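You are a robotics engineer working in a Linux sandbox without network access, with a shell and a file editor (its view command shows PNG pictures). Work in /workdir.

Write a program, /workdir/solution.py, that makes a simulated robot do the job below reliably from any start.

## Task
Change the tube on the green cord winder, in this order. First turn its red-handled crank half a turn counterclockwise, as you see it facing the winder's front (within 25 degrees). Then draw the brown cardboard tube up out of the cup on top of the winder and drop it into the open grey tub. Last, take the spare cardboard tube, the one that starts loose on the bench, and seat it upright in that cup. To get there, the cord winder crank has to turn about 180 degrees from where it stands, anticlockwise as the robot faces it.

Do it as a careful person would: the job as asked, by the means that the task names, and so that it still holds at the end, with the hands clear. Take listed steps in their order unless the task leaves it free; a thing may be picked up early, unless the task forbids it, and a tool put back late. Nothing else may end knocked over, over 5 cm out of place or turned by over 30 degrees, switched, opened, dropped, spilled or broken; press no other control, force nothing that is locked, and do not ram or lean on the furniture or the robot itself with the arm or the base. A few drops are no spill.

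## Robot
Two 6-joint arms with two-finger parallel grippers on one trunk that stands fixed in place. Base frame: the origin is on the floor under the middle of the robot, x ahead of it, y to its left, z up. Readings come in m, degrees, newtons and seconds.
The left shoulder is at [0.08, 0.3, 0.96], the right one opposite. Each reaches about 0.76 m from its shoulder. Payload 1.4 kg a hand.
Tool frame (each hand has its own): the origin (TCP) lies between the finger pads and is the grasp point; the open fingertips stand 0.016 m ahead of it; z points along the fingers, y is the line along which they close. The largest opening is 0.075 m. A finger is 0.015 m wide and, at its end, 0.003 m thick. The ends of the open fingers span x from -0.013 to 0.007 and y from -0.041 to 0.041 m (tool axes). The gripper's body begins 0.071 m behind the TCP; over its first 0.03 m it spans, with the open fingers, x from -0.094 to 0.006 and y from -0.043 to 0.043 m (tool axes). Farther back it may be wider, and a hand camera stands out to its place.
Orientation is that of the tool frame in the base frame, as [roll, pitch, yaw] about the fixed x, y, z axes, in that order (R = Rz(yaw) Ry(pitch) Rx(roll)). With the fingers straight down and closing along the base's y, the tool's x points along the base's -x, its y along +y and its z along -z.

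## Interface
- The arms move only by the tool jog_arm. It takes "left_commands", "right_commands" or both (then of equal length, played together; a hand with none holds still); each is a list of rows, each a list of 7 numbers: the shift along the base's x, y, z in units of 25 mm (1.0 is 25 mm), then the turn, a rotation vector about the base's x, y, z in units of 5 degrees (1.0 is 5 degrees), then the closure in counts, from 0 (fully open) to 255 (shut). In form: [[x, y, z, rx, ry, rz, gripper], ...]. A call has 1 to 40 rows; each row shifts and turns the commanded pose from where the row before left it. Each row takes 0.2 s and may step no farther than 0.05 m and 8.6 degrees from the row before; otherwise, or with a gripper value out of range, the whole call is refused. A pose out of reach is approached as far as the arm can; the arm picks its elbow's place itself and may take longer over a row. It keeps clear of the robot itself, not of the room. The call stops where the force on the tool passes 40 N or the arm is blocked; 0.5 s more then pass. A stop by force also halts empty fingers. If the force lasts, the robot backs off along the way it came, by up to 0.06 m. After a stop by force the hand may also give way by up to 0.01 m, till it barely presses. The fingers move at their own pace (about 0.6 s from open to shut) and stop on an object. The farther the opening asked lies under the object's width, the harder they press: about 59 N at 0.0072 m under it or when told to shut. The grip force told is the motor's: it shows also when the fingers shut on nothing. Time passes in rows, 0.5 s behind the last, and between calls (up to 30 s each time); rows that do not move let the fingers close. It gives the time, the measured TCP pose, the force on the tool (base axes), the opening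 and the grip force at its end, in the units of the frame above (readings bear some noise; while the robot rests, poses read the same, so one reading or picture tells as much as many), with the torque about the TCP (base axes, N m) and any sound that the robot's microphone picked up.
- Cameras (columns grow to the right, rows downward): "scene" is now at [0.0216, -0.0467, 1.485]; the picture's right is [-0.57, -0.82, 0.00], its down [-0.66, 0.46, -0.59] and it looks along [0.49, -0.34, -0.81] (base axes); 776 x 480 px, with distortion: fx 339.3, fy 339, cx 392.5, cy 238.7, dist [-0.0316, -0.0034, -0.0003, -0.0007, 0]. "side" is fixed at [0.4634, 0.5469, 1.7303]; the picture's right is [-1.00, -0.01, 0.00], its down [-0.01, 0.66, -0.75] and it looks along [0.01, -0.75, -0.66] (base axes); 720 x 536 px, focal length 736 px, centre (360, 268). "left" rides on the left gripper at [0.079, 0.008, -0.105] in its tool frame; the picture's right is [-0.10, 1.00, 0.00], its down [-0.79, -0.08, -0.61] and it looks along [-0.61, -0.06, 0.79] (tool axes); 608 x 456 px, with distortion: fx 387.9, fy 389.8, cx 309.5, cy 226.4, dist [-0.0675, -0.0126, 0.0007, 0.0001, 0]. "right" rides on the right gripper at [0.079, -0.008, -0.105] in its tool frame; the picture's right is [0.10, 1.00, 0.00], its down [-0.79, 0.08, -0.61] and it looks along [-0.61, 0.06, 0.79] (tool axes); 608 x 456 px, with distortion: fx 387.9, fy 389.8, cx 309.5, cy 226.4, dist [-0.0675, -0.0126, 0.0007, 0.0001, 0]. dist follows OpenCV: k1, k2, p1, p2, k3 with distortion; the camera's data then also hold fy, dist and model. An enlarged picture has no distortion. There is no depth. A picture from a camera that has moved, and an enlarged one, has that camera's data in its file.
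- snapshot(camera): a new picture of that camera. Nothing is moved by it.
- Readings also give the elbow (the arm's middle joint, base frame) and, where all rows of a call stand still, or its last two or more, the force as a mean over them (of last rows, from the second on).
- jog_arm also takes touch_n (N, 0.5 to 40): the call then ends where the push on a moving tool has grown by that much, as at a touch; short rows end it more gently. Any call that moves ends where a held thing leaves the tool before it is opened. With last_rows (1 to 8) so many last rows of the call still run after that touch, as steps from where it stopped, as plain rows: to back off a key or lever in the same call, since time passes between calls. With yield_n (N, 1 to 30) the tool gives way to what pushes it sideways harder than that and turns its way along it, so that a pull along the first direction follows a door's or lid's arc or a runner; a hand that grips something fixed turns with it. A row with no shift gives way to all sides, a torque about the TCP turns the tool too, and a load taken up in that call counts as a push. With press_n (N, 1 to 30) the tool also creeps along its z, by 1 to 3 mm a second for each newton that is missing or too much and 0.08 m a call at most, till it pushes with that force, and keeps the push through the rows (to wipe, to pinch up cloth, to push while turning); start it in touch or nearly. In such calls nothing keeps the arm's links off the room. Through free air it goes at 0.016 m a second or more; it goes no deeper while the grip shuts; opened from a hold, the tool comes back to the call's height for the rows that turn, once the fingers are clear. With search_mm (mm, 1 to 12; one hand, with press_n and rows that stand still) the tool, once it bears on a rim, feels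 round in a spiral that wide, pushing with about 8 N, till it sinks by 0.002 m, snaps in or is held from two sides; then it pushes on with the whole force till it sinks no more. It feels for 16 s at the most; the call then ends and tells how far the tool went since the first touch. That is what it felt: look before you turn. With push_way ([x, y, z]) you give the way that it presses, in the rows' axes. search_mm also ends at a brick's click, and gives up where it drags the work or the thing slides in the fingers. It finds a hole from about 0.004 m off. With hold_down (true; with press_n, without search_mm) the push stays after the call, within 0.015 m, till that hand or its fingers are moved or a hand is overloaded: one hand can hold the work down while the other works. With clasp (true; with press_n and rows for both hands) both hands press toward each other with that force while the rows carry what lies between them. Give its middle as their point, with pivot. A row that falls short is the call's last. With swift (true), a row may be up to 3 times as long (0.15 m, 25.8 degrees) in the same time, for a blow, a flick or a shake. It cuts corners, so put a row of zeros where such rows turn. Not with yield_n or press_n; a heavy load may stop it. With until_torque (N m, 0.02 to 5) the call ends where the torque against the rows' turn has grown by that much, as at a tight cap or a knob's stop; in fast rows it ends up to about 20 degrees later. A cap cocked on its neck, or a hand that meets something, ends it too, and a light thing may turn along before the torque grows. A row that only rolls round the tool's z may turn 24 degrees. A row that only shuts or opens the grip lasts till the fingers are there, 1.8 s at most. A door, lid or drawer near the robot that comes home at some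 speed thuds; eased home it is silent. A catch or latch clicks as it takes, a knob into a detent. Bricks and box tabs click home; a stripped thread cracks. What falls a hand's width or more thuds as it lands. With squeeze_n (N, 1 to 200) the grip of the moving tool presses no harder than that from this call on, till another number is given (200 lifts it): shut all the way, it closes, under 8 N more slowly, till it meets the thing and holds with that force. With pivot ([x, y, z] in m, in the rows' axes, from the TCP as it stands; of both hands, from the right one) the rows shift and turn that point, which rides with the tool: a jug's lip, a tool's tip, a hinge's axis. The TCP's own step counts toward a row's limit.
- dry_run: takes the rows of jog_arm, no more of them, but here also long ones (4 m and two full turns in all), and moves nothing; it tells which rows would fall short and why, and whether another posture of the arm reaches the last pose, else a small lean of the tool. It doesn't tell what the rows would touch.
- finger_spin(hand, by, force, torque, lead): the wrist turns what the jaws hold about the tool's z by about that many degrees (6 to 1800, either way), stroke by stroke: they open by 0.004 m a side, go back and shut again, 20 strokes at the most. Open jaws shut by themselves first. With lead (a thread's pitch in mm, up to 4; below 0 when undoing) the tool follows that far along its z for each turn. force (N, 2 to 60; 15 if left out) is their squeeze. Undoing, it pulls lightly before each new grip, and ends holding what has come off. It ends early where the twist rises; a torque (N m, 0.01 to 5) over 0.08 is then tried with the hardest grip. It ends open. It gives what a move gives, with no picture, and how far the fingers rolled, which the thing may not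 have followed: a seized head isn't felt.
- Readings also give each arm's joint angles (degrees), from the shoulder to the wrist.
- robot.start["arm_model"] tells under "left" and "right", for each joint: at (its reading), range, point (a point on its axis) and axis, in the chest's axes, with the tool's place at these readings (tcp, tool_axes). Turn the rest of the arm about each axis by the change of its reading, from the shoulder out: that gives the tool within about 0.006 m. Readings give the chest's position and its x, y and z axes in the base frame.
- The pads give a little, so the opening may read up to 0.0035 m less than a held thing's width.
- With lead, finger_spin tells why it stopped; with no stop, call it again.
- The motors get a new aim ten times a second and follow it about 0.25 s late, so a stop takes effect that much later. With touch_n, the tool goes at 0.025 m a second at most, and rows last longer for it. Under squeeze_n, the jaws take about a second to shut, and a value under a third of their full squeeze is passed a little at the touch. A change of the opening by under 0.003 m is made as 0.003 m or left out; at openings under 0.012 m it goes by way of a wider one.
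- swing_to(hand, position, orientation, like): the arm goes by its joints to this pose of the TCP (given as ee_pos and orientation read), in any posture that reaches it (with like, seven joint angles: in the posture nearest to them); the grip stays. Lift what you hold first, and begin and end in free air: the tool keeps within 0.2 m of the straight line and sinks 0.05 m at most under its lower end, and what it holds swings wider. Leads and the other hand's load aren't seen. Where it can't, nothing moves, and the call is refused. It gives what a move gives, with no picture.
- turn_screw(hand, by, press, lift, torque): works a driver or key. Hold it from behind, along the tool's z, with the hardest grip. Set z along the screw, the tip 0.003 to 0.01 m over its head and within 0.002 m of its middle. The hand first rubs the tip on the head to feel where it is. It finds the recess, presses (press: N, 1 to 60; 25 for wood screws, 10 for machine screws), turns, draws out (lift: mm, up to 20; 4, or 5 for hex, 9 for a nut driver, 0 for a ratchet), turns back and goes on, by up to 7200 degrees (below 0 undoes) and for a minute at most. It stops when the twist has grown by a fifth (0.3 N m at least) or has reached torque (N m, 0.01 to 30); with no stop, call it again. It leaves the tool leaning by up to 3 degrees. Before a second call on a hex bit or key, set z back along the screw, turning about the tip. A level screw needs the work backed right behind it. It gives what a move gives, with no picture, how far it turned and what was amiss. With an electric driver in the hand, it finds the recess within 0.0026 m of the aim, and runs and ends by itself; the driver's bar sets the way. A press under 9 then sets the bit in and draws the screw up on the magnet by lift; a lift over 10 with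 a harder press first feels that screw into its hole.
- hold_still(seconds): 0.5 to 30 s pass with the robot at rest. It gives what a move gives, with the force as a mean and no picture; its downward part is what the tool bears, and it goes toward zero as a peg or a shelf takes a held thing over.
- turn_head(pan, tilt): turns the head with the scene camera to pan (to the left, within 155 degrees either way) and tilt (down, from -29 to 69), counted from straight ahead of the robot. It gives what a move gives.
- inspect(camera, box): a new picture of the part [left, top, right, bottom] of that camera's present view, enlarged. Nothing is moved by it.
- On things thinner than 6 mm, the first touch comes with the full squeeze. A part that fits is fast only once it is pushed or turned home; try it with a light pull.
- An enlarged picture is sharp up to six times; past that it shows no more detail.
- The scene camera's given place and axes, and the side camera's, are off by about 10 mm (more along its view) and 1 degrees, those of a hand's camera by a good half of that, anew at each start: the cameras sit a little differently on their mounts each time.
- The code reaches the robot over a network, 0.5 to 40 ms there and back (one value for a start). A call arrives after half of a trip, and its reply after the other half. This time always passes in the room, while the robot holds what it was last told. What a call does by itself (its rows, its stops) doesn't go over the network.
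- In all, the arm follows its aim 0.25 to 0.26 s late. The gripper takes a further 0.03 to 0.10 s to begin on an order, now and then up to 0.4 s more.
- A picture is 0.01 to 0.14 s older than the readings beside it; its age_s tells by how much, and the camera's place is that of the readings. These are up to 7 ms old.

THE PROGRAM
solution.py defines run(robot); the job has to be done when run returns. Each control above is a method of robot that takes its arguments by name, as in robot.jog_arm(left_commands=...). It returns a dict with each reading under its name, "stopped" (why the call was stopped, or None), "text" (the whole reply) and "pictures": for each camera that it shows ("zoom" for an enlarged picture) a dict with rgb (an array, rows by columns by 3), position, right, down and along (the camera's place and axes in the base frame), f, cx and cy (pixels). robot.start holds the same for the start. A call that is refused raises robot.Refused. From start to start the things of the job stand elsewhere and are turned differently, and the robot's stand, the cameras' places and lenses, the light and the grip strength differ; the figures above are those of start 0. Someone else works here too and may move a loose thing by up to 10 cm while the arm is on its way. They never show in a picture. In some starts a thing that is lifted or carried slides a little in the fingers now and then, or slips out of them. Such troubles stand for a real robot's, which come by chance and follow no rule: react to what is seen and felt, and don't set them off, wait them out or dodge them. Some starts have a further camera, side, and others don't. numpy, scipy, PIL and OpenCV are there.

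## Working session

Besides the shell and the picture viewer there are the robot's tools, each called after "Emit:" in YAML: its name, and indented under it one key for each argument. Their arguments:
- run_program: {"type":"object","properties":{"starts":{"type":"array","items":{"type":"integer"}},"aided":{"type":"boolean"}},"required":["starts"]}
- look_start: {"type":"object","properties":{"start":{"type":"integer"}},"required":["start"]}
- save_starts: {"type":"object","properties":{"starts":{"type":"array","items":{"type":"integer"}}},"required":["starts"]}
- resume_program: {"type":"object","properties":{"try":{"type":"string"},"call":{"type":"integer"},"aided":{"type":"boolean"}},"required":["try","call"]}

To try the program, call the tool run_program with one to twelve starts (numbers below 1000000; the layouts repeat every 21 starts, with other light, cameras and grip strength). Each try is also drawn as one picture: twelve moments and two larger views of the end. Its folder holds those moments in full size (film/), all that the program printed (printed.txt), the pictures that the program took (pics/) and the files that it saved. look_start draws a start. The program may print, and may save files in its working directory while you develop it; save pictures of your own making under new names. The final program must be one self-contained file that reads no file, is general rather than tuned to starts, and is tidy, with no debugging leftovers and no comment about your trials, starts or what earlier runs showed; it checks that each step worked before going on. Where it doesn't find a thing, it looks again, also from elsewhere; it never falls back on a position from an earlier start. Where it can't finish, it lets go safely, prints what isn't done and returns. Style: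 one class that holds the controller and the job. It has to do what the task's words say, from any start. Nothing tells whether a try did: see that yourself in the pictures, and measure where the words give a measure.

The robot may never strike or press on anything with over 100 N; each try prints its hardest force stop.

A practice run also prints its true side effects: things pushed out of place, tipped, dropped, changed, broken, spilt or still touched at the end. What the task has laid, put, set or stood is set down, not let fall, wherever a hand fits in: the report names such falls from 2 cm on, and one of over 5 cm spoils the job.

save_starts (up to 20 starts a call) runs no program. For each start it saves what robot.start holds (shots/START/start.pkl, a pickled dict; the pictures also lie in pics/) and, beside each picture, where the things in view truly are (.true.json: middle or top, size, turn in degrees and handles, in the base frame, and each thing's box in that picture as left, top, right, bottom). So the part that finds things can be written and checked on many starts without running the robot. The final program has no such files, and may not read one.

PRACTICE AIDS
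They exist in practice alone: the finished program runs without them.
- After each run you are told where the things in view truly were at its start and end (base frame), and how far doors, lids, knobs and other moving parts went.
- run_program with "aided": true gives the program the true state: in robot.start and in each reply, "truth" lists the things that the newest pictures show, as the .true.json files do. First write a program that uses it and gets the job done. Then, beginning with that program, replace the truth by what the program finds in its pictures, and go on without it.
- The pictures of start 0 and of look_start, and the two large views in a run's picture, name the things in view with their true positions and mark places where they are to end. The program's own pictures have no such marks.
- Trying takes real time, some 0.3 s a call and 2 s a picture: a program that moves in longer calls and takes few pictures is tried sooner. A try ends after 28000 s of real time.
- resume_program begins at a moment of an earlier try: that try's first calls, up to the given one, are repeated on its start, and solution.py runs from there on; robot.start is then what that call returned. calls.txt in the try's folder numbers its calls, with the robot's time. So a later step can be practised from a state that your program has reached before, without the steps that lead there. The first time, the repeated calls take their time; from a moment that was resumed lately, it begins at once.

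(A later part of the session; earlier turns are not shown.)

```bash
cd /workdir && cat build.sh && wc -l src/*.py && cat src/a_head.py src/b_geom.py src/c_model.py
```

```text
#!/bin/bash
cd /workdir
if [ "$1" = final ]; then cat src/[a-e]_*.py > solution.py; else cat src/[a-e]_*.py src/z_dev.py > solution.py; fi
python3 -m py_compile solution.py && wc -l solution.py
   13 src/a_head.py
   85 src/b_geom.py
  166 src/c_model.py
  301 src/d_vision.py
  685 src/e_job.py
   67 src/z_dev.py
 1317 total
"""Change the tube on the cord winder: crank half a turn, old tube into the tub, spare into the cup.

The head camera maps the bench by fitting the outlines of simple solids to its pictures.  The hand
cameras guide the last centimetres to each grasp, and every move is planned against that map.
Lengths are in metres and angles in degrees.
"""
import itertools

import cv2
import numpy as np
from numpy.linalg import norm
from scipy.spatial.transform import Rotation


# ---------------------------------------------------------------------------------------- geometry

UP = np.array([0.0, 0.0, 1.0])


def first_of(items):
    return items[0]


def turn(vector):
    """Rotation matrix of a rotation vector."""
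    return Rotation.from_rotvec(vector, degrees=True).as_matrix()


def turn_between(first, second):
    """Rotation vector that takes the first orientation to the second."""
    return Rotation.from_matrix(second @ first.T).as_rotvec(degrees=True)


def unit(vector):
    return np.asarray(vector, float) / norm(vector)


def swing(first, second):
    """Smallest rotation that takes one direction to another."""
    normal = np.cross(first, second)
    size = norm(normal)
    return turn(normal / max(size, 1e-9) * np.degrees(np.arctan2(size, first @ second)))


def level(heading):
    """Horizontal unit vector."""
    return turn(UP * heading)[:, 0]


def bearing(vector):
    return np.degrees(np.arctan2(vector[1], vector[0]))


def tool_axes(heading, dip):
    """Fingers pointing along a heading and dipped below the horizontal, the camera under them."""
    return turn(UP * heading) @ turn([0, 90 + dip, 0])


def between(first, second, step, step_angle):
    """Evenly spaced poses that lead from one pose to another, the last included."""
    shift, spin = second[0] - first[0], turn_between(first[1], second[1])
    count = int(np.ceil(max(norm(shift) / step, norm(spin) / step_angle, 1)))
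    return [(first[0] + shift * share, turn(spin * share) @ first[1])
            for share in np.arange(1, count + 1) / count]


def shifted(pose, shift):
    return pose[0] + shift, pose[1]


def forward(axes):
    """The horizontal way that a tool faces, whatever its dip."""
    return unit(np.cross(axes[:, 1], UP))


def placed(points, position, axes):
    return points @ axes.T + position


def block(low, high, counts=(2, 2, 2)):
    """A grid of points that fills a box."""
    return np.array(list(itertools.product(*map(np.linspace, low, high, counts))))


def prism(half_x, half_y, corner, levels, step=10):
    """Vertices of an upright solid with rounded corners; levels are pairs of height and inset."""
    angles = np.radians(np.arange(step / 2, 360, step))
    out = np.column_stack([np.cos(angles), np.sin(angles)])
    core = np.sign(out) * [half_x - corner, half_y - corner]
    return np.vstack([np.column_stack([core + out * (corner - inset), np.full(len(out), z)])
                      for z, inset in levels])


def rod(radius, length):
    """Vertices of a chamfered cylinder along z, about its middle."""
    end, edge = length / 2, 0.001
    return prism(radius, radius, radius, [(-end, edge), (edge - end, 0), (end - edge, 0), (end, edge)])


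# ------------------------------------------------------------------------------------ the workplace
# The map's origin is on the bench under the winder's cup; its x runs from the winder's front to its
# back.  A pose is a position and a rotation matrix; a tube is its centre and its axis.

TUBE_RADIUS, TUBE_LENGTH = 0.0149, 0.07
TUBE = rod(TUBE_RADIUS, TUBE_LENGTH)
TUB_HALF, TUB_HEIGHT = np.array([0.07, 0.055]), 0.06
TUB = prism(*TUB_HALF, 0.008, [(0, 0), (TUB_HEIGHT, 0)], 30)

SEAT, RIM = 0.156, 0.176
SEATED = (UP * (SEAT + TUBE_LENGTH / 2), UP)
HUB, CRANK_RADIUS = np.array([-0.098, 0, 0.105]), 0.062
PLATE = prism(0.135, 0.09, 0.003, [(0, 0.001), (0.002, 0), (0.01, 0), (0.012, 0.002)], 30) + [0.076, 0, 0]
BODY = prism(0.05, 0.045, 0.012, [(0.02, 0), (0.138, 0), (0.144, 0.0016), (0.1484, 0.006), (0.15, 0.011)])
CUP = prism(0.0235, 0.0235, 0.018, [(0.15, 0), (RIM + 0.002, 0)], 30)
CUP_FRONT = [placed(block([0.019, -0.006, 0.15], [0.0235, 0.006, RIM + 0.001]), 0, turn(UP * heading))
             for heading in range(90, 271, 30)]
CONE = block([0.07, -0.08, 0.012], [0.2, 0.08, 0.135])
GUIDE = [block([0.14, -0.07, 0], [0.16, -0.05, 0.24]), block([0.062, -0.07, 0.205], [0.16, 0.01, 0.24])]
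HANDLE = rod(0.011, 0.06)[:, ::-1] + [0, 0, CRANK_RADIUS]
CRANK_ARM = block([0.028, -0.013, -0.047], [0.04, 0.013, CRANK_RADIUS + 0.012])


def tube_solid(tube):
    return placed(TUBE, tube[0], swing(UP, tube[1]))


def foot_of(tube):
    return tube[0] - tube[1] * TUBE_LENGTH / 2


def tube_in_tool(tube, pose):
    """A tube in the frame of a tool, its axis pointing away from the hand camera's side."""
    axis = tube[1] @ pose[1]
    return (tube[0] - pose[0]) @ pose[1], axis * -np.sign(axis[0])


def tube_from_tool(held, pose):
    return placed(held[0], *pose), pose[1] @ held[1]


def stands(tube):
    return abs(tube[1][2]) > 0.9


def within_tub(tub, points, margin=0.0):
    """Whether points lie over the tub's floor."""
    return bool(np.all(np.abs(((points - tub[0]) @ tub[1])[..., :2]) < TUB_HALF - margin))


def crank_axes(angle):
    """The crank's orientation, at an angle counterclockwise from straight up as seen from the front."""
    return turn([-angle, 0, 0])


def handle_at(angle):
    return HUB + crank_axes(angle) @ UP * CRANK_RADIUS


def winder_parts(crank):
    """The winder's handle, plate and body, as parts to fit."""
    handle, arm = (placed(solid, HUB, crank_axes(crank)) for solid in (HANDLE, CRANK_ARM))
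    return [(handle, "red", []), (PLATE, "green", [BODY, CUP, CONE, handle, arm]),
            (BODY, "green", [PLATE, CUP, handle, arm])]


def tube_part(tube):
    """A tube as a part to fit."""
    in_cup = norm(tube[0] - SEATED[0]) < 0.06
    return tube_solid(tube), "card", CUP_FRONT if in_cup else []


def box_round(solid, position=(0, 0, 0), axes=np.eye(3)):
    """An obstacle: the centre, axes, half sizes and rounding of the box round a placed solid."""
    low, high = solid.min(axis=0), solid.max(axis=0)
    return position + axes @ (low + high) / 2, axes, (high - low) / 2, 0.0


def tube_box(tube):
    return tube[0], swing(UP, tube[1]), UP * (TUBE_LENGTH / 2 - 0.007), TUBE_RADIUS


def tub_boxes(tub):
    """The four walls of the tub."""
    outer = np.r_[TUB_HALF, TUB_HEIGHT]
    walls = [block(inner, outer) for inner in ([outer[0] - 0.003, -outer[1], 0], [-outer[0], outer[1] - 0.003, 0])]
    return [box_round(wall * [sign, sign, 1], *tub) for wall in walls for sign in (1, -1)]


def distance_to(boxes, points):
    """Least distance from points to obstacles; below zero where they are inside."""
    centres, axes, halves, rounding = map(np.array, zip(*boxes))
    beyond = np.abs((points - centres[:, None]) @ axes) - halves[:, None]
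    outside = norm(np.maximum(beyond, 0), axis=2) + np.minimum(beyond.max(axis=2), 0)
    return np.min(outside - rounding[:, None])


# ---------------------------------------------------------------------------------------- the robot

SIDES = {"left": 1, "right": -1}
WIDE, AJAR, NARROW = 0.075, 0.056, 0.046
UPPER_ARM, FOREARM, WRIST_LINK, LONGEST_SPAN = 0.264, 0.2523, 0.074, 0.5155
PALM = block([-0.094, -0.046, -0.095], [0.006, 0.046, -0.071], (6, 6, 2))
MOTOR = prism(0.03, 0.03, 0.03, [(-0.11, 0), (-0.15, 0)], 45) + [-0.044, 0, 0]
CAMERA = placed(block([-0.013, -0.021, -0.013], [0.013, 0.021, 0.013], (3, 4, 3)),
                [0.088, 0, -0.119], turn([0, -37.6, 0]))
CAMERA_STALK = block([0, -0.01, -0.13], [0.075, 0.01, -0.114], (6, 2, 2))


def fingers(gap):
    """The two fingers, as points of the tool frame."""
    slices = []
    for back in np.linspace(-0.016, 0.068, 9):
        top = np.interp(back, [-0.016, 0.03, 0.05, 0.058], [-0.005, -0.044, -0.075, -0.097])
        thickness = np.interp(back, [-0.016, 0.06], [0.003, 0.03])
        slices.append(block([top, gap / 2, -back], [0.007, gap / 2 + thickness, -back], (3, 2, 1)))
    return [np.vstack(slices) * [1, side, 1] for side in (-1, 1)]


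def hand_solids(gap):
    return [*fingers(gap), PALM, MOTOR, CAMERA, CAMERA_STALK]


def arm_base(hand):
    return np.array([0.06, 0.3 * SIDES[hand], 0.96])


def park_pose(hand, dip=25):
    """A pose of the base frame that is clear of the bench and of the head camera's view."""
    return np.array([0.3, 0.42 * SIDES[hand], 1.08]), tool_axes(0, dip)


def drawn_back(pose):
    return shifted(pose, 0.02 * UP - 0.055 * forward(pose[1]))


def arm_posture(hand, position, axes):
    """The wrist's two joints and the elbow for a tool pose of the base frame, and the reach to spare.

    None if the arm can't take that pose.
    """
    base = arm_base(hand)
    wrist = position + axes @ [-0.044, 0, -0.1663]
    outward = unit((wrist - base) * [1, 1, 0])
    across = np.cross(UP, outward)
    link = unit(axes[:, 2] - across * (axes[:, 2] @ across))
    shoulder, knuckle = base + 0.02 * outward, wrist - WRIST_LINK * link
    span = norm(knuckle - shoulder)
    if not 0.1 < span < LONGEST_SPAN:
        return None
    rise = np.degrees(np.arccos((span ** 2 + UPPER_ARM ** 2 - FOREARM ** 2) / (2 * span * UPPER_ARM)))
    elbow = shoulder + UPPER_ARM * turn(-rise * across) @ unit(knuckle - shoulder)
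    pitch = np.degrees(np.arctan2(np.cross(knuckle - elbow, link) @ across, (knuckle - elbow) @ link))
    roll = np.degrees(np.arccos(np.clip(axes[:, 0] @ np.cross(across, link), -1, 1)))
    if not -70 < pitch < 98 or roll > 112 or abs(axes[:, 2] @ across) > 0.98:
        return None
    return np.array([wrist, knuckle, elbow]), LONGEST_SPAN - span


def arm_solids(joints):
    """The wrist and the forearm, as points."""
    bulk = np.vstack([np.eye(3), -np.eye(3)]) * 0.045
    return [np.vstack([bulk + point for point in np.linspace(first, second, 4)])
            for first, second in zip(joints, joints[1:])]
```

```bash
cd /workdir && cat src/d_vision.py
```

```text
# ------------------------------------------------------------------------------------------ vision

OUTLINE_POINTS = 150


def make_view(picture):
    """An undistorted picture with its pinhole camera and the colour measures used to find things."""
    lens = np.array([[picture["f"], 0, picture["cx"]],
                     [0, picture.get("fy", picture["f"]), picture["cy"]], [0, 0, 1]])
    rgb = np.asarray(picture["rgb"], np.float32)
    if "dist" in picture:
        rgb = cv2.undistort(rgb, lens, np.asarray(picture["dist"], float))
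    axes = Rotation.from_matrix(np.column_stack([picture[key] for key in ("right", "down", "along")]))
    red, green, blue = cv2.split(np.log(cv2.GaussianBlur(rgb, (0, 0), 0.9) + 10))
    warm, yellow = red - green, green - blue
    woody = (warm > 0.04) & (yellow > warm + 0.05) & (yellow < 0.6) & (red > 4)
    wood_warm, wood_yellow, wood_red = (np.median(plane[woody]) if woody.any() else 0.0
                                        for plane in (warm, yellow, red))
    card = np.clip(warm - wood_warm + 0.12 * (red - wood_red), -0.06, 0.3)
    card[(yellow > 0.75) | (warm > yellow + 0.05)] = -0.06
    grey = np.clip(wood_warm + wood_yellow - warm - yellow, 0, 0.5)
    grey[warm < -0.2] = 0
    return {"origin": np.array(picture["position"], float), "axes": axes.as_matrix(), "lens": lens,
            "rgb": rgb, "hidden": np.zeros(warm.shape, np.uint8), "card": card, "grey": grey,
            "red": np.clip(warm - yellow, 0, 0.5), "green": np.clip(-warm - 0.1, 0, 0.4)}


def project(view, points):
    seen = (np.atleast_2d(points) - view["origin"]) @ view["axes"] @ view["lens"].T
    return seen[:, :2] / np.maximum(seen[:, 2:], 0.005)


def sight_line(view, pixel):
    return unit(view["axes"] @ np.linalg.solve(view["lens"], [pixel[0], pixel[1], 1.0]))


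def at_height(view, pixel, z):
    """The point at a given height that a pixel shows."""
    line = sight_line(view, pixel)
    return view["origin"] + line * (z - view["origin"][2]) / line[2]


def pixels_per_metre(view, point):
    return view["lens"][0, 0] / max((point - view["origin"]) @ view["axes"][:, 2], 0.2)


def silhouette(view, *solids):
    """Mask of the pixels that convex solids cover."""
    mask = np.zeros(view["hidden"].shape, np.uint8)
    for solid in solids:
        hull = cv2.convexHull(np.clip(project(view, solid), -5000, 5000).astype(np.float32))
        cv2.fillConvexPoly(mask, np.round(hull * 8).astype(np.int32), 1, shift=3)
    return mask


def grown(mask, pixels):
    size = 2 * int(round(pixels)) + 1
    return cv2.dilate(mask, cv2.getStructuringElement(cv2.MORPH_ELLIPSE, (size, size)))


def match_shape(view, wanted, solids, centre, allowed):
    """Slide the silhouette of solids over a picture to where it holds the most of a measure.

    Gives the contrast with its surroundings there, and the allowed pixel that the centre went to.
    """
    anchor = project(view, centre)[0]
    outlines = [np.clip(project(view, solid) - anchor, -250, 250) / 2 for solid in solids]
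    half = int(np.abs(np.vstack(outlines)).max() * 1.4) + 3
    shape = np.zeros((2 * half + 1,) * 2, np.uint8)
    for outline in outlines:
        cv2.fillConvexPoly(shape, cv2.convexHull(np.round((outline + half) * 8).astype(np.int32)), 1, shift=3)
    ring = grown(shape, max(1.5, 0.15 * np.sqrt(shape.sum()))) - shape
    seen = 1 - view["hidden"]
    planes = np.dstack([wanted * seen, seen]).astype(np.float32)[::2, ::2]
    inner, outer = (cv2.filter2D(planes, -1, kernel / np.float32(kernel.sum()), borderType=cv2.BORDER_CONSTANT)
                    for kernel in (shape, ring))
    score = inner[..., 0] / np.maximum(inner[..., 1], 0.5) - outer[..., 0] / np.maximum(outer[..., 1], 0.3)
    _, best, _, pixel = cv2.minMaxLoc(score * allowed[::2, ::2])
    return best, 2.0 * np.array(pixel)


def trace_edges(view, solid, colour, reach, hidden):
    """Follow a convex solid's outline and find, across it, where its colour measure falls off.

    Gives the outline's points, their normals and edges in the picture, and how many were in view.
    """
    pixels = project(view, solid)
    first = cv2.convexHull(pixels.astype(np.float32), returnPoints=False)[:, 0]
    second = np.roll(first, -1)
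    sides = pixels[second] - pixels[first]
    lengths = norm(sides, axis=1) + 1e-9
    ends = np.cumsum(lengths)
    along = (np.arange(OUTLINE_POINTS) + 0.5) / OUTLINE_POINTS * ends[-1]
    side = np.searchsorted(ends, along)
    share = ((ends[side] - along) / lengths[side])[:, None]
    points = share * solid[first[side]] + (1 - share) * solid[second[side]]
    spots = project(view, points)
    normals = sides[side][:, ::-1] * [1, -1] / lengths[side, None]
    normals *= np.sign(np.sum(normals * (spots - spots.mean(axis=0))))

    offsets = np.arange(-reach - 4, reach + 5)
    grid = (spots[:, None] + offsets[:, None] * normals[:, None]).astype(np.float32)
    covered = cv2.remap(hidden, grid, None, cv2.INTER_NEAREST, borderValue=1)
    in_view = covered[:, reach + 1:reach + 8].max(axis=1) == 0
    measure = cv2.remap(view[colour], grid, None, cv2.INTER_LINEAR, borderMode=cv2.BORDER_REPLICATE)
    rgb = cv2.remap(view["rgb"], grid, None, cv2.INTER_LINEAR, borderMode=cv2.BORDER_REPLICATE)
    fall = (measure[:, 1:-7] + measure[:, 2:-6] + measure[:, 3:-5]
            - measure[:, 5:-3] - measure[:, 6:-2] - measure[:, 7:-1]) / 3
    fall[covered[:, 4:-4] > 0] = 0
    nearness = np.exp(-0.5 * (offsets[4:-4] / reach) ** 2)
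    best = np.argmax(np.sqrt(np.maximum(fall, 0)) * nearness, axis=1)
    rows = np.arange(len(best))
    found = in_view & (fall[rows, best] > 0.03)

    # The edge lies where the colours of its two sides are mixed half and half.
    window = rgb[rows[:, None], best[:, None] + np.arange(9)]
    contrast = window[:, :2].mean(axis=1) - window[:, -2:].mean(axis=1)
    slope = np.maximum(np.einsum("nkc,nc->nk", window[:, :-1] - window[:, 1:], contrast), 0) ** 2 + 1e-9
    shift = offsets[best + 4] + slope @ np.arange(-3.5, 4) / slope.sum(axis=1)
    return points[found], normals[found], (spots + shift[:, None] * normals)[found], in_view.sum()


def fit_pose(view, parts, pivot, spread, start=(0, 0, 0), reaches=(14, 9, 6, 4, 3, 3)):
    """Shift and turn solids about a pivot until their outlines lie on a picture's edges.

    A part is its vertices, its colour measure and the solids in front of it.  The spread tells how
    far each of the three shifts and three turns may be off.  Gives the shift, the rotation vector
    and the share of the visible outline that found its edge.
    """
    spread = np.array(spread, float) + 1e-6
    numbers = np.r_[start, 0.0, 0.0, 0.0]

    def moved(points, by):
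        return placed(points - pivot, pivot + by[:3], turn(by[3:]))

    for reach in reaches:
        traces = [trace_edges(view, moved(solid, numbers), colour, reach,
                              view["hidden"] | silhouette(view, *(moved(other, numbers) for other in front)))
                  for solid, colour, front in parts]
        points, normals, edges = (np.vstack([trace[k] for trace in traces]) for k in range(3))
        points = (points - pivot - numbers[:3]) @ turn(numbers[3:]) + pivot
        misses = [np.sum((project(view, moved(points, numbers + step)) - edges) * normals, axis=1)
                  for step in [np.zeros(6), *np.diag(spread * 0.01)]]
        miss, slopes = misses[0], (np.column_stack(misses[1:]) - misses[0][:, None]) / 0.01
        known, change = numbers / spread, np.zeros(6)
        for scale in (reach, reach / 2, reach / 4, reach / 4):
            trust = 0.3 / (1 + ((miss + slopes @ change) / scale) ** 2) ** 2
            change = -np.linalg.solve(slopes.T * trust @ slopes + np.eye(6), slopes.T * trust @ miss + known)
        numbers += change * spread
    visible = max(sum(trace[3] for trace in traces), OUTLINE_POINTS / 4)
    return numbers[:3], numbers[3:], np.sum(np.abs(miss + slopes @ change) < 1.5) / visible


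def guess_winder(view):
    """The winder's pose, roughly, from its green patch in a wide picture; None if there is none."""
    wanted, anywhere = np.clip(view["green"] / 0.25, 0, 1), np.ones_like(view["hidden"])
    middle = np.array([0.04, 0, 0.06])

    def match(line, distance, heading):
        centre, axes = view["origin"] + distance * line, turn(UP * heading)
        solids = [placed(solid - middle, centre, axes) for solid in (PLATE, BODY)]
        score, pixel = match_shape(view, wanted, solids, centre, anywhere)
        line = sight_line(view, pixel)
        return score, line, (view["origin"] + distance * line - axes @ middle, axes)

    line = match(view["axes"][:, 2], 0.85, 0)[1]
    score, _, pose = max((match(line, distance, heading) for distance in np.geomspace(0.6, 1.2, 13)
                          for heading in (-24, 0, 24)), key=first_of)
    return pose if score > 0.3 else None


def register(view):
    """Move a view's camera to where the winder's outline says it is; False if that doesn't fit."""
    pivot = np.array([0, 0, 0.08])
    for spread, reaches in (([0.03, 0.03, 0.03, 3, 3, 8], (25, 18, 12, 8, 5)), ([0.02] * 3 + [3] * 3, (8, 5, 3, 3))):
        crank = find_crank(view) if reaches[0] < 10 else None
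        parts = winder_parts(0)[1:] if crank is None else winder_parts(crank)
        shift, spin, quality = fit_pose(view, parts, pivot, spread, reaches=reaches)
        view["origin"] = pivot + (view["origin"] - pivot - shift) @ turn(spin)
        view["axes"] = turn(spin).T @ view["axes"]
    return quality > 0.6


def find_crank(view):
    """The crank's angle; None if its handle doesn't show."""
    angle = max(range(0, 360, 8), key=lambda a: np.sum(view["red"] * silhouette(view, winder_parts(a)[0][0])))
    _, spin, quality = fit_pose(view, winder_parts(angle)[:1], HUB, [0, 0, 0, 10, 0, 0], reaches=(8, 5, 3, 3))
    return angle - spin[0] if quality > 0.4 else None


def find_bench_front(view):
    """The map's x at which the bench top drops into the shade of its front face."""
    grid = block([-0.06, -0.2, 0], [-0.3, 0.3, 0], (121, 40, 1))
    pixels = project(view, grid).astype(np.float32).reshape(121, 40, 2)
    light = np.log(np.median(cv2.remap(view["rgb"].mean(axis=2), pixels, None, cv2.INTER_LINEAR), axis=1) + 5)
    return grid[40 * (np.argmax(light[:-4] - light[4:] > 0.24) + 2), 0]


def find_on_bench(view, colour, wanted, shapes, region):
    """Search a region for the best of some solids, each resting on the bench at its own origin.

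    Gives the solid's index, its position and its further turn; None if none of them fits.
    """
    def match(shape, position):
        centre = shape.mean(axis=0)
        score, pixel = match_shape(view, wanted, [shape + position], centre + position,
                                   silhouette(view, region + centre))
        return score, at_height(view, pixel, centre[2] + position[2]) - centre

    seed = max((match(shape, region.mean(axis=0)) for shape in shapes[::3]), key=first_of)[1]
    score, position, index = max(((*match(shape, seed), index) for index, shape in enumerate(shapes)), key=first_of)
    if score < 0.45:
        return None
    shift, spin, quality = fit_pose(view, [(shapes[index] + position, colour, [])], position,
                                    [0.015, 0.015, 0, 0, 0, 15], reaches=(8, 5, 3, 3))
    return (index, position + shift, turn(spin)) if quality > 0.45 else None


def find_tub(view, region):
    """The tub's pose; None if it doesn't show."""
    turns = [turn(UP * heading) for heading in range(0, 180, 20)]
    found = find_on_bench(view, "grey", np.clip((view["grey"] - 0.12) / 0.15, 0, 1),
                          [placed(TUB, 0, axes) for axes in turns], region)
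    return found and (found[1], found[2] @ turns[found[0]])


def card_patches(view):
    """How surely each pixel shows cardboard rather than the wood of the bench."""
    return np.clip((view["card"] - 0.03) / 0.06, 0, 1) * (1 - view["hidden"])


def tub_mouth(view, tub):
    return grown(silhouette(view, placed(TUB[TUB[:, 2] > 0], *tub)), 2)


def shows_tube_in_tub(view, tub):
    whole_tube = silhouette(view, TUBE + tub[0]).sum()
    return np.sum(card_patches(view) * tub_mouth(view, tub)) > 0.2 * whole_tube


def find_loose_tubes(view, region, tub):
    """Up to two tubes that stand or lie in a region of the bench, outside the tub."""
    ways = [(UP * TUBE_LENGTH / 2, UP)] + [(UP * TUBE_RADIUS, level(heading)) for heading in range(0, 180, 20)]
    wanted, tubes = card_patches(view) * (1 - tub_mouth(view, tub)), []
    while len(tubes) < 2:
        found = find_on_bench(view, "card", wanted, [tube_solid(way) for way in ways], region)
        if found is None:
            break
        index, position, axes = found
        tube = position + ways[index][0], axes @ ways[index][1]
        wanted *= 1 - grown(silhouette(view, tube_solid(tube)), 4)
        if np.all(tube[0][:2] > PLATE.min(axis=0)[:2]) and np.all(tube[0][:2] < PLATE.max(axis=0)[:2]):
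            tube = at_height(view, project(view, tube[0])[0], tube[0][2] + PLATE[:, 2].max()), tube[1]
        tubes.append(tube)
    return tubes


def find_tube_in_cup(view):
    """The tube that is in or on the cup; None if it is empty."""
    centre = SEATED[0]
    upper_part = rod(TUBE_RADIUS, 0.05) + centre + UP * 0.01
    score, pixel = match_shape(view, card_patches(view), [upper_part], centre,
                               silhouette(view, block(centre - 0.02, centre + 0.02)))
    if score < 0.4:
        return None
    shift, spin, quality = fit_pose(view, [tube_part(SEATED)], centre, [0.003, 0.003, 0.001, 2, 2, 0],
                                    at_height(view, pixel, centre[2]) - centre, (8, 5, 3, 3))
    return (centre + shift, turn(spin) @ UP) if quality > 0.4 else None


def find_near(view, parts, pivot, window, turning):
    """Find parts up to a window's width from where they are expected; gives what fit_pose does."""
    solid, colour, _ = parts[0]
    centre = solid.mean(axis=0)
    score, pixel = match_shape(view, view[colour], [solid], centre,
                               silhouette(view, block(centre - window, centre + window)))
    if score < 0.04:
        return np.zeros(3), np.zeros(3), 0.0
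    start = view["origin"] + sight_line(view, pixel) * norm(centre - view["origin"]) - centre
    return fit_pose(view, parts, pivot, [window / 2] * 3 + [turning] * 3, start)


def is_bare(view, patch):
    """Whether a patch of the bench shows nothing but wood or cardboard."""
    inside = silhouette(view, patch) > 0
    return inside.any() and np.mean((view["card"][inside] < -0.055) | (view["grey"][inside] > 0.2)) < 0.08


def find_fingertip(light, pixel):
    """The end of the dark finger that points up to near a pixel."""
    left, top = np.round(pixel).astype(int) - 60
    window = light[top:top + 140, left:left + 120]
    darkest, usual = np.percentile(window, [3, 60])
    dark = cv2.morphologyEx(np.uint8(window < darkest + 0.4 * (usual - darkest)), cv2.MORPH_OPEN, np.ones((3, 3)))
    _, labels = cv2.connectedComponents(dark)
    rows, columns = np.nonzero(labels == 1 + np.argmax(np.bincount(labels.ravel(), minlength=2)[1:]))
    if not len(rows):
        return pixel
    return np.array([left + columns[rows < rows.min() + 3].mean(), top + rows.min() - 0.5])
```

```bash
cd /workdir && sed -n 1,360p src/e_job.py
```

```text
# ------------------------------------------------------------------------------------------ the job

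TUBE_SQUEEZE, HANDLE_SQUEEZE = 12, 25
GRIP_HEIGHT, LYING_GRIP_HEIGHT = 0.05, 0.023
LIFT = 0.045
TIGHT, ENOUGH, ROOMY = 0.006, 0.018, 0.025
HEADINGS = (0, -12, 12, -25, 25, -40, 40)
ATTEMPTS = 9


def best_plan(options, room_of, least=TIGHT):
    """Of pairs of a penalty and a plan, the plan that leaves the most room for its penalty."""
    best, best_score = None, -np.inf
    for penalty, plan in sorted(options, key=first_of):
        if ENOUGH - penalty <= best_score:
            break
        room = room_of(plan)
        if room >= least and min(room, ENOUGH) - penalty > best_score:
            best, best_score = plan, min(room, ENOUGH) - penalty
    return best


class TubeChange:
    """Controls the arms and the cameras, and does the job with them.

    One hand works at a time while the other is parked.  A mishap is raised as a RuntimeError; the
    step is then taken up again from a fresh look at the bench.
    """

    def __init__(self, robot):
        self.robot = robot
        self.reading = robot.start
        self.hand = self.near_hand = "right"
        self.command = {hand: self.read_pose(hand) for hand in SIDES}
        self.opening = dict.fromkeys(SIDES, WIDE)
        self.way_out = None

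        # How the map lies in the arms' readings and in the head camera's; where the hand cameras sit.
        self.origin, self.facing = np.zeros(3), np.eye(3)
        self.twist = dict.fromkeys(SIDES, np.eye(3))
        self.at_cup = None
        self.head = np.zeros(3), np.eye(3)
        self.mount = {}

        # What is known of the workplace.
        self.wide_view = self.bench_view = self.bench_front = None
        self.crank = self.crank_goal = self.tub = None
        self.tubes = {"old": SEATED, "spare": None}
        self.held_name = self.held = None

    # ------------------------------------------------------------------------------------- the steps

    def run(self):
        steps = [("drawing the arms back", self.stow_arms), ("finding the things", self.map_workplace),
                 ("turning the crank", self.turn_crank),
                 ("dropping the old tube into the tub", self.discard_old_tube),
                 ("seating the spare tube", self.seat_spare_tube)]
        for index, (name, step) in enumerate(steps):
            if not self.persist(step):
                self.let_go()
                print("Not done:", "; ".join(left for left, _ in steps[index:]))
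                return
            print("Done:", name)

    def persist(self, step):
        """Repeat a step until it sees that its work is done."""
        for _ in range(ATTEMPTS):
            try:
                self.back_out()
                if step():
                    return True
            except (RuntimeError, self.robot.Refused) as mishap:
                print("Looking again:", mishap)
        return False

    def let_go(self):
        """Put down what is held and take the hand away."""
        for action in (self.back_out, self.set_down, self.back_out, self.park):
            try:
                action()
            except (RuntimeError, self.robot.Refused) as mishap:
                print("While letting go:", mishap)

    def stow_arms(self):
        for hand in SIDES:
            self.hand = hand
            position, axes = self.pose()
            self.follow([(np.array([0.32, position[1], position[2] + 0.015]), axes), park_pose(hand)])
        return True

    def map_workplace(self):
        """Find the things with the head camera, then tie the nearer arm to them with its own camera."""
        self.find_winder()
        self.survey()
        self.crank_goal = self.crank + 180
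        self.use(self.near_hand)
        position = handle_at(self.crank) - [0.11, 0, 0]
        position[2] = max(position[2], 0.14)
        self.travel((position, tool_axes(0, 25)))
        self.align(winder_parts(self.crank), 0.05, "the crank")
        return True

    def turn_crank(self):
        def clear_of_crank(spare):
            return all(self.plan_stroke(start, end, spare) for start, end in strokes)

        self.survey()
        rest = self.crank_goal - self.crank
        if abs(rest) < 8:
            return True
        angles = np.linspace(self.crank, self.crank_goal, int(abs(rest) // 110) + 2)
        strokes = list(zip(angles, angles[1:]))
        if self.held is None and clear_of_crank(self.tubes["spare"]):
            self.stroke(self.plan_stroke(*strokes[0], self.tubes["spare"]))
        else:
            self.pick("spare")
            self.set_down(clear_of_crank)
        return False

    def discard_old_tube(self):
        self.survey()
        if "old" not in self.tubes:
            return True
        self.pick("old", self.plan_drop)
        if not self.drop_into_tub():
            other = next(hand for hand in SIDES if hand != self.hand)
            self.set_down(lambda tube: self.plan_grasp(tube, other))
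        return False

    def seat_spare_tube(self):
        def seatable(held, hand):
            return hand == self.near_hand and self.plan_put(held, hand, UP * SEAT)

        self.survey()
        if self.held is None and norm(self.tubes["spare"][0] - SEATED[0]) < 0.008:
            return True
        self.pick("spare", seatable)
        if seatable(self.held, self.hand):
            self.seat()
        else:
            self.set_down(lambda tube: self.plan_grasp(tube, self.near_hand, seatable))
        return False

    # ------------------------------------------------------------------------------------- handiwork

    def stroke(self, poses):
        """Take the handle and carry it along an arc; it doesn't spin, so the hand turns with it."""
        back = np.array([-0.065, 0, 0])
        self.use(self.near_hand)
        self.opening[self.hand] = AJAR
        self.travel(shifted(poses[0], back))
        self.align(winder_parts(self.crank), 0.02, "the crank")
        self.way_out = shifted(poses[0], back)
        self.follow(poses[:1], 0.012)
        self.creep(poses[0][0], 0.002)
        self.grip(HANDLE_SQUEEZE, 0.022, "the handle")
        try:
            self.follow(poses[1:])
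            for _ in range(3):
                lag = swing(*((position - HUB) * [0, 1, 1] for position in (self.pose()[0], poses[-1][0])))
                if norm(turn_between(np.eye(3), lag)) < 3:
                    break
                position, axes = self.to_map(self.command[self.hand])
                self.follow([(HUB + lag @ (position - HUB), lag @ axes)])
            self.follow([self.pose()])
        finally:
            self.way_out = shifted(self.pose(), back)
        self.back_out()

    def pick(self, name, usable=None):
        """Take a tube and lift it, if possible with a hand and a grasp that suit its further use."""
        if self.held is not None:
            return
        tube = self.tubes[name]
        in_cup = tube[0][2] > SEAT
        hands = [self.near_hand] + [hand for hand in SIDES if hand != self.near_hand and not in_cup]
        plans = ((hand, self.plan_grasp(tube, hand, test)) for test in (usable, None) for hand in hands)
        hand, plan = next((choice for choice in plans if choice[1]), (None, None))
        if plan is None:
            raise RuntimeError(f"no hand can get at the {name} tube")
        stand_off, grasp, opening = plan
        self.use(hand)
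        self.opening[hand] = opening
        self.travel(stand_off)
        self.align([tube_part(tube)], 0.02, f"the {name} tube")
        self.way_out = stand_off
        self.follow([grasp], 0.012)
        self.align([tube_part(tube)], 0.012, f"the {name} tube")
        self.creep(grasp[0])
        self.grip(TUBE_SQUEEZE, 2 * TUBE_RADIUS, f"the {name} tube")
        if in_cup:
            self.at_cup = self.origin, self.twist[hand]
        self.held_name, self.held = name, tube_in_tool(tube, self.pose())
        self.way_out = shifted(grasp, UP * LIFT)
        self.creep(self.way_out[0], 0.004, 0.012)
        self.way_out = None
        self.check_held()

    def drop_into_tub(self):
        """Lower the held tube into the tub and let it go; False if this hand doesn't get there."""
        for _ in range(4):
            plan = self.plan_drop(self.held, self.hand)
            if not plan:
                return False
            above, inside = plan
            self.travel(above)
            slide = self.check_held()
            view = self.head_view(self.tub[0] + UP * 0.04, 0.2)
            tub = find_tub(view, block(self.tub[0] - [0.13, 0.13, 0], self.tub[0] + [0.13, 0.13, 0]))
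            if tub is None:
                raise RuntimeError("the tub is no longer where it was")
            moved, self.tub = norm(tub[0] - self.tub[0]), tub
            if moved < 0.008 and slide < 0.006:
                self.sight_held(view)
                self.creep(above[0], 0.004)
                self.way_out = above
                self.follow([inside], 0.015)
                self.release(NARROW)
                self.back_out()
                return True
        raise RuntimeError("the tub or the tube keeps shifting")

    def seat(self):
        """Centre the held tube over the cup by both cameras, lower it in and let go once it is home."""
        if self.at_cup:
            self.origin, self.twist[self.hand] = self.at_cup
        pose = self.hover_over(UP * SEAT)
        for height in (RIM + 0.012, RIM + 0.007, RIM + 0.007, RIM + 0.007):
            self.bring_foot(UP * height)
            self.check_held()
            self.sight_held(self.head_view(UP * RIM, 0.1))
            if height < RIM + 0.01 and norm(foot_of(self.held_tube())[:2]) < 0.0015:
                break
        self.bring_foot(UP * (SEAT + 0.001))
        self.check_held()
        foot = foot_of(self.held_tube())
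        if foot[2] > SEAT + 0.008 or norm(foot[:2]) > 0.008:
            raise RuntimeError("the tube did not go into the cup")
        self.release(AJAR)
        self.way_out = drawn_back((self.pose()[0], pose[1]))
        self.back_out()

    def set_down(self, suits=None):
        """Stand or lay the held tube on the nearest bare spot of the bench that suits."""
        if self.held is None:
            return
        place = self.plan_spot(suits) or self.plan_spot(None)
        if not place:
            raise RuntimeError("there is no room to put the tube down")
        pose = self.hover_over(*place)
        self.follow([shifted(pose, UP * 0.012)], 0.015)
        self.check_held()
        depth = tube_solid(self.held_tube())[:, 2].min() + 0.002
        self.creep(np.r_[pose[0][:2], self.pose()[0][2] - depth], 0.002)
        self.release(AJAR)
        self.way_out = drawn_back((self.pose()[0], pose[1]))
        self.back_out()

    def hover_over(self, spot, standing=True):
        """Carry the held tube to above a spot, allowing for slides; gives the pose that sets it down."""
        for _ in range(4):
            pose = self.plan_put(self.held, self.hand, spot, standing)
            if not pose:
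                break
            self.travel(shifted(pose, UP * LIFT))
            if self.check_held() < 0.004:
                self.way_out = shifted(pose, UP * LIFT)
                return pose
        raise RuntimeError("the tube has shifted in the fingers")

    def bring_foot(self, goal):
        self.creep(self.pose()[0] + goal - foot_of(self.held_tube()), 0.0012)

    # -------------------------------------------------------------------------------------- planning

    def obstacles(self, but=None, crank=True):
        """Boxes round all that is on the bench, but for one tube and the one that is held."""
        bench = block([self.bench_front, -2, -1], [2, 2, 0])
        boxes = [box_round(solid) for solid in (bench, PLATE, BODY, CUP, CONE, *GUIDE)] + tub_boxes(self.tub)
        if crank:
            boxes += [box_round(solid, HUB, crank_axes(self.crank)) for solid in (HANDLE, CRANK_ARM)]
        return boxes + [tube_box(tube) for name, tube in self.tubes.items()
                        if name != self.held_name and tube is not but]

    def room(self, hand, poses, points, boxes):
        """Least clearance of the arm and of points on its tool; reach to spare counts as room too."""
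        least = np.inf
        for pose in poses:
            posture = arm_posture(hand, *self.to_base(pose, hand))
            if posture is None:
                return -1.0
            arm = arm_solids((posture[0] - self.origin) @ self.facing)
            least = min(least, posture[1], distance_to(boxes, np.vstack([placed(points, *pose), *arm])))
            if least < 0:
                break
        return least

    def heading_to(self, point, hand):
        return bearing(point - (arm_base(hand) - self.origin) @ self.facing)

    def plan_stroke(self, start, end, spare):
        """The poses for one stroke of the crank; None if the spare tube, placed so, is in its way."""
        angles = np.linspace(start, end, int(abs(end - start) / 5) + 2)
        crank = np.vstack([block(solid.min(axis=0), solid.max(axis=0), (4, 2, 4)) for solid in (HANDLE, CRANK_ARM)])
        swept = np.vstack([placed(crank, HUB, crank_axes(angle)) for angle in angles])
        if distance_to([tube_box(spare)], swept) < 0.012:
            return None
        boxes = self.obstacles(self.tubes["spare"], crank=False) + [tube_box(spare)]
        points = np.vstack(hand_solids(AJAR))

        def room_of(poses):
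            ends = [shifted(pose, [back, 0, 0]) for pose in (poses[0], poses[-1]) for back in (0, -0.03, -0.065)]
            return self.room(self.near_hand, ends + poses[::2], points, boxes)

        options = [(6e-5 * abs(roll + 10) + 2e-4 * abs(dip - 25),
                    [(handle_at(angle), crank_axes(roll + angle - angles.mean()) @ tool_axes(0, dip))
                     for angle in angles])
                   for dip in (25, 15, 35) for roll in range(-55, 40, 15)]
        return best_plan(options, room_of, 0.012)

    def plan_grasp(self, tube, hand, usable=None):
        """A stand-off pose, a grasp and an opening for taking a tube; None if there is none."""
        if stands(tube):
            headings = [(self.heading_to(tube[0], hand) + offset, 1e-4 * abs(offset)) for offset in HEADINGS]
            dips = [(dip, 2e-4 * abs(dip - 30)) for dip in (10, 15, 20, 25, 30, 35, 42, 50, 60)]
            grip = tube[0] + UP * (GRIP_HEIGHT - TUBE_LENGTH / 2)
        else:
            headings = [(bearing(tube[1] * sign), 0.0) for sign in (1, -1)]
            dips = [(dip, 1e-4 * abs(dip - 60)) for dip in range(30, 91, 10)]
            grip = tube[0] + UP * (LYING_GRIP_HEIGHT - TUBE_RADIUS)
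        options = []
        for dip, dip_penalty in dips:
            grasps = [((grip + 0.002 * level(heading), tool_axes(heading, dip)), dip_penalty + penalty)
                      for heading, penalty in headings]
            if usable is None or usable(tube_in_tool(tube, grasps[0][0]), hand):
                options += [(penalty + 0.1 * (WIDE - opening) + 0.05 * up,
                             (shifted(grasp, up * UP - back * forward(grasp[1])), grasp, opening))
                            for grasp, penalty in grasps for opening in (WIDE, AJAR, NARROW)
                            for back, up in (((0.06, 0.015), (0.03, 0.05)) if stands(tube) else ((0.02, 0.045),))]
        boxes = self.obstacles(tube)
        points = {opening: np.vstack(hand_solids(opening)) for opening in (WIDE, AJAR, NARROW)}

        def room_of(plan):
            stand_off, grasp, opening = plan
            poses = [shifted(grasp, UP * LIFT), *between(grasp, stand_off, 0.025, 10), grasp]
            return self.room(hand, poses[::-1], points[opening], boxes)

        return best_plan(options, room_of)

    def plan_put(self, held, hand, spot, standing=True):
        """The pose that rests a tube, held so, on a spot; None if there is none."""
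        dip = np.degrees(np.arctan2(-held[1][2], -held[1][0])) + (0 if standing else 90)
        anchor, goal = (foot_of(held), spot) if standing else (held[0], spot + UP * TUBE_RADIUS)
        options = []
        for offset, lean in itertools.product(HEADINGS, (0, -4, 4)):
            axes = tool_axes(self.heading_to(spot, hand) + offset, dip + lean)
            options.append((1e-4 * abs(offset) + 2e-3 * abs(lean), (goal - axes @ anchor, axes)))
        boxes, points = self.obstacles(self.tubes.get("spare") if spot[2] else None), np.vstack(hand_solids(AJAR))
        return best_plan(options, lambda pose: self.room(hand, [shifted(pose, UP * LIFT), pose, drawn_back(pose)],
```

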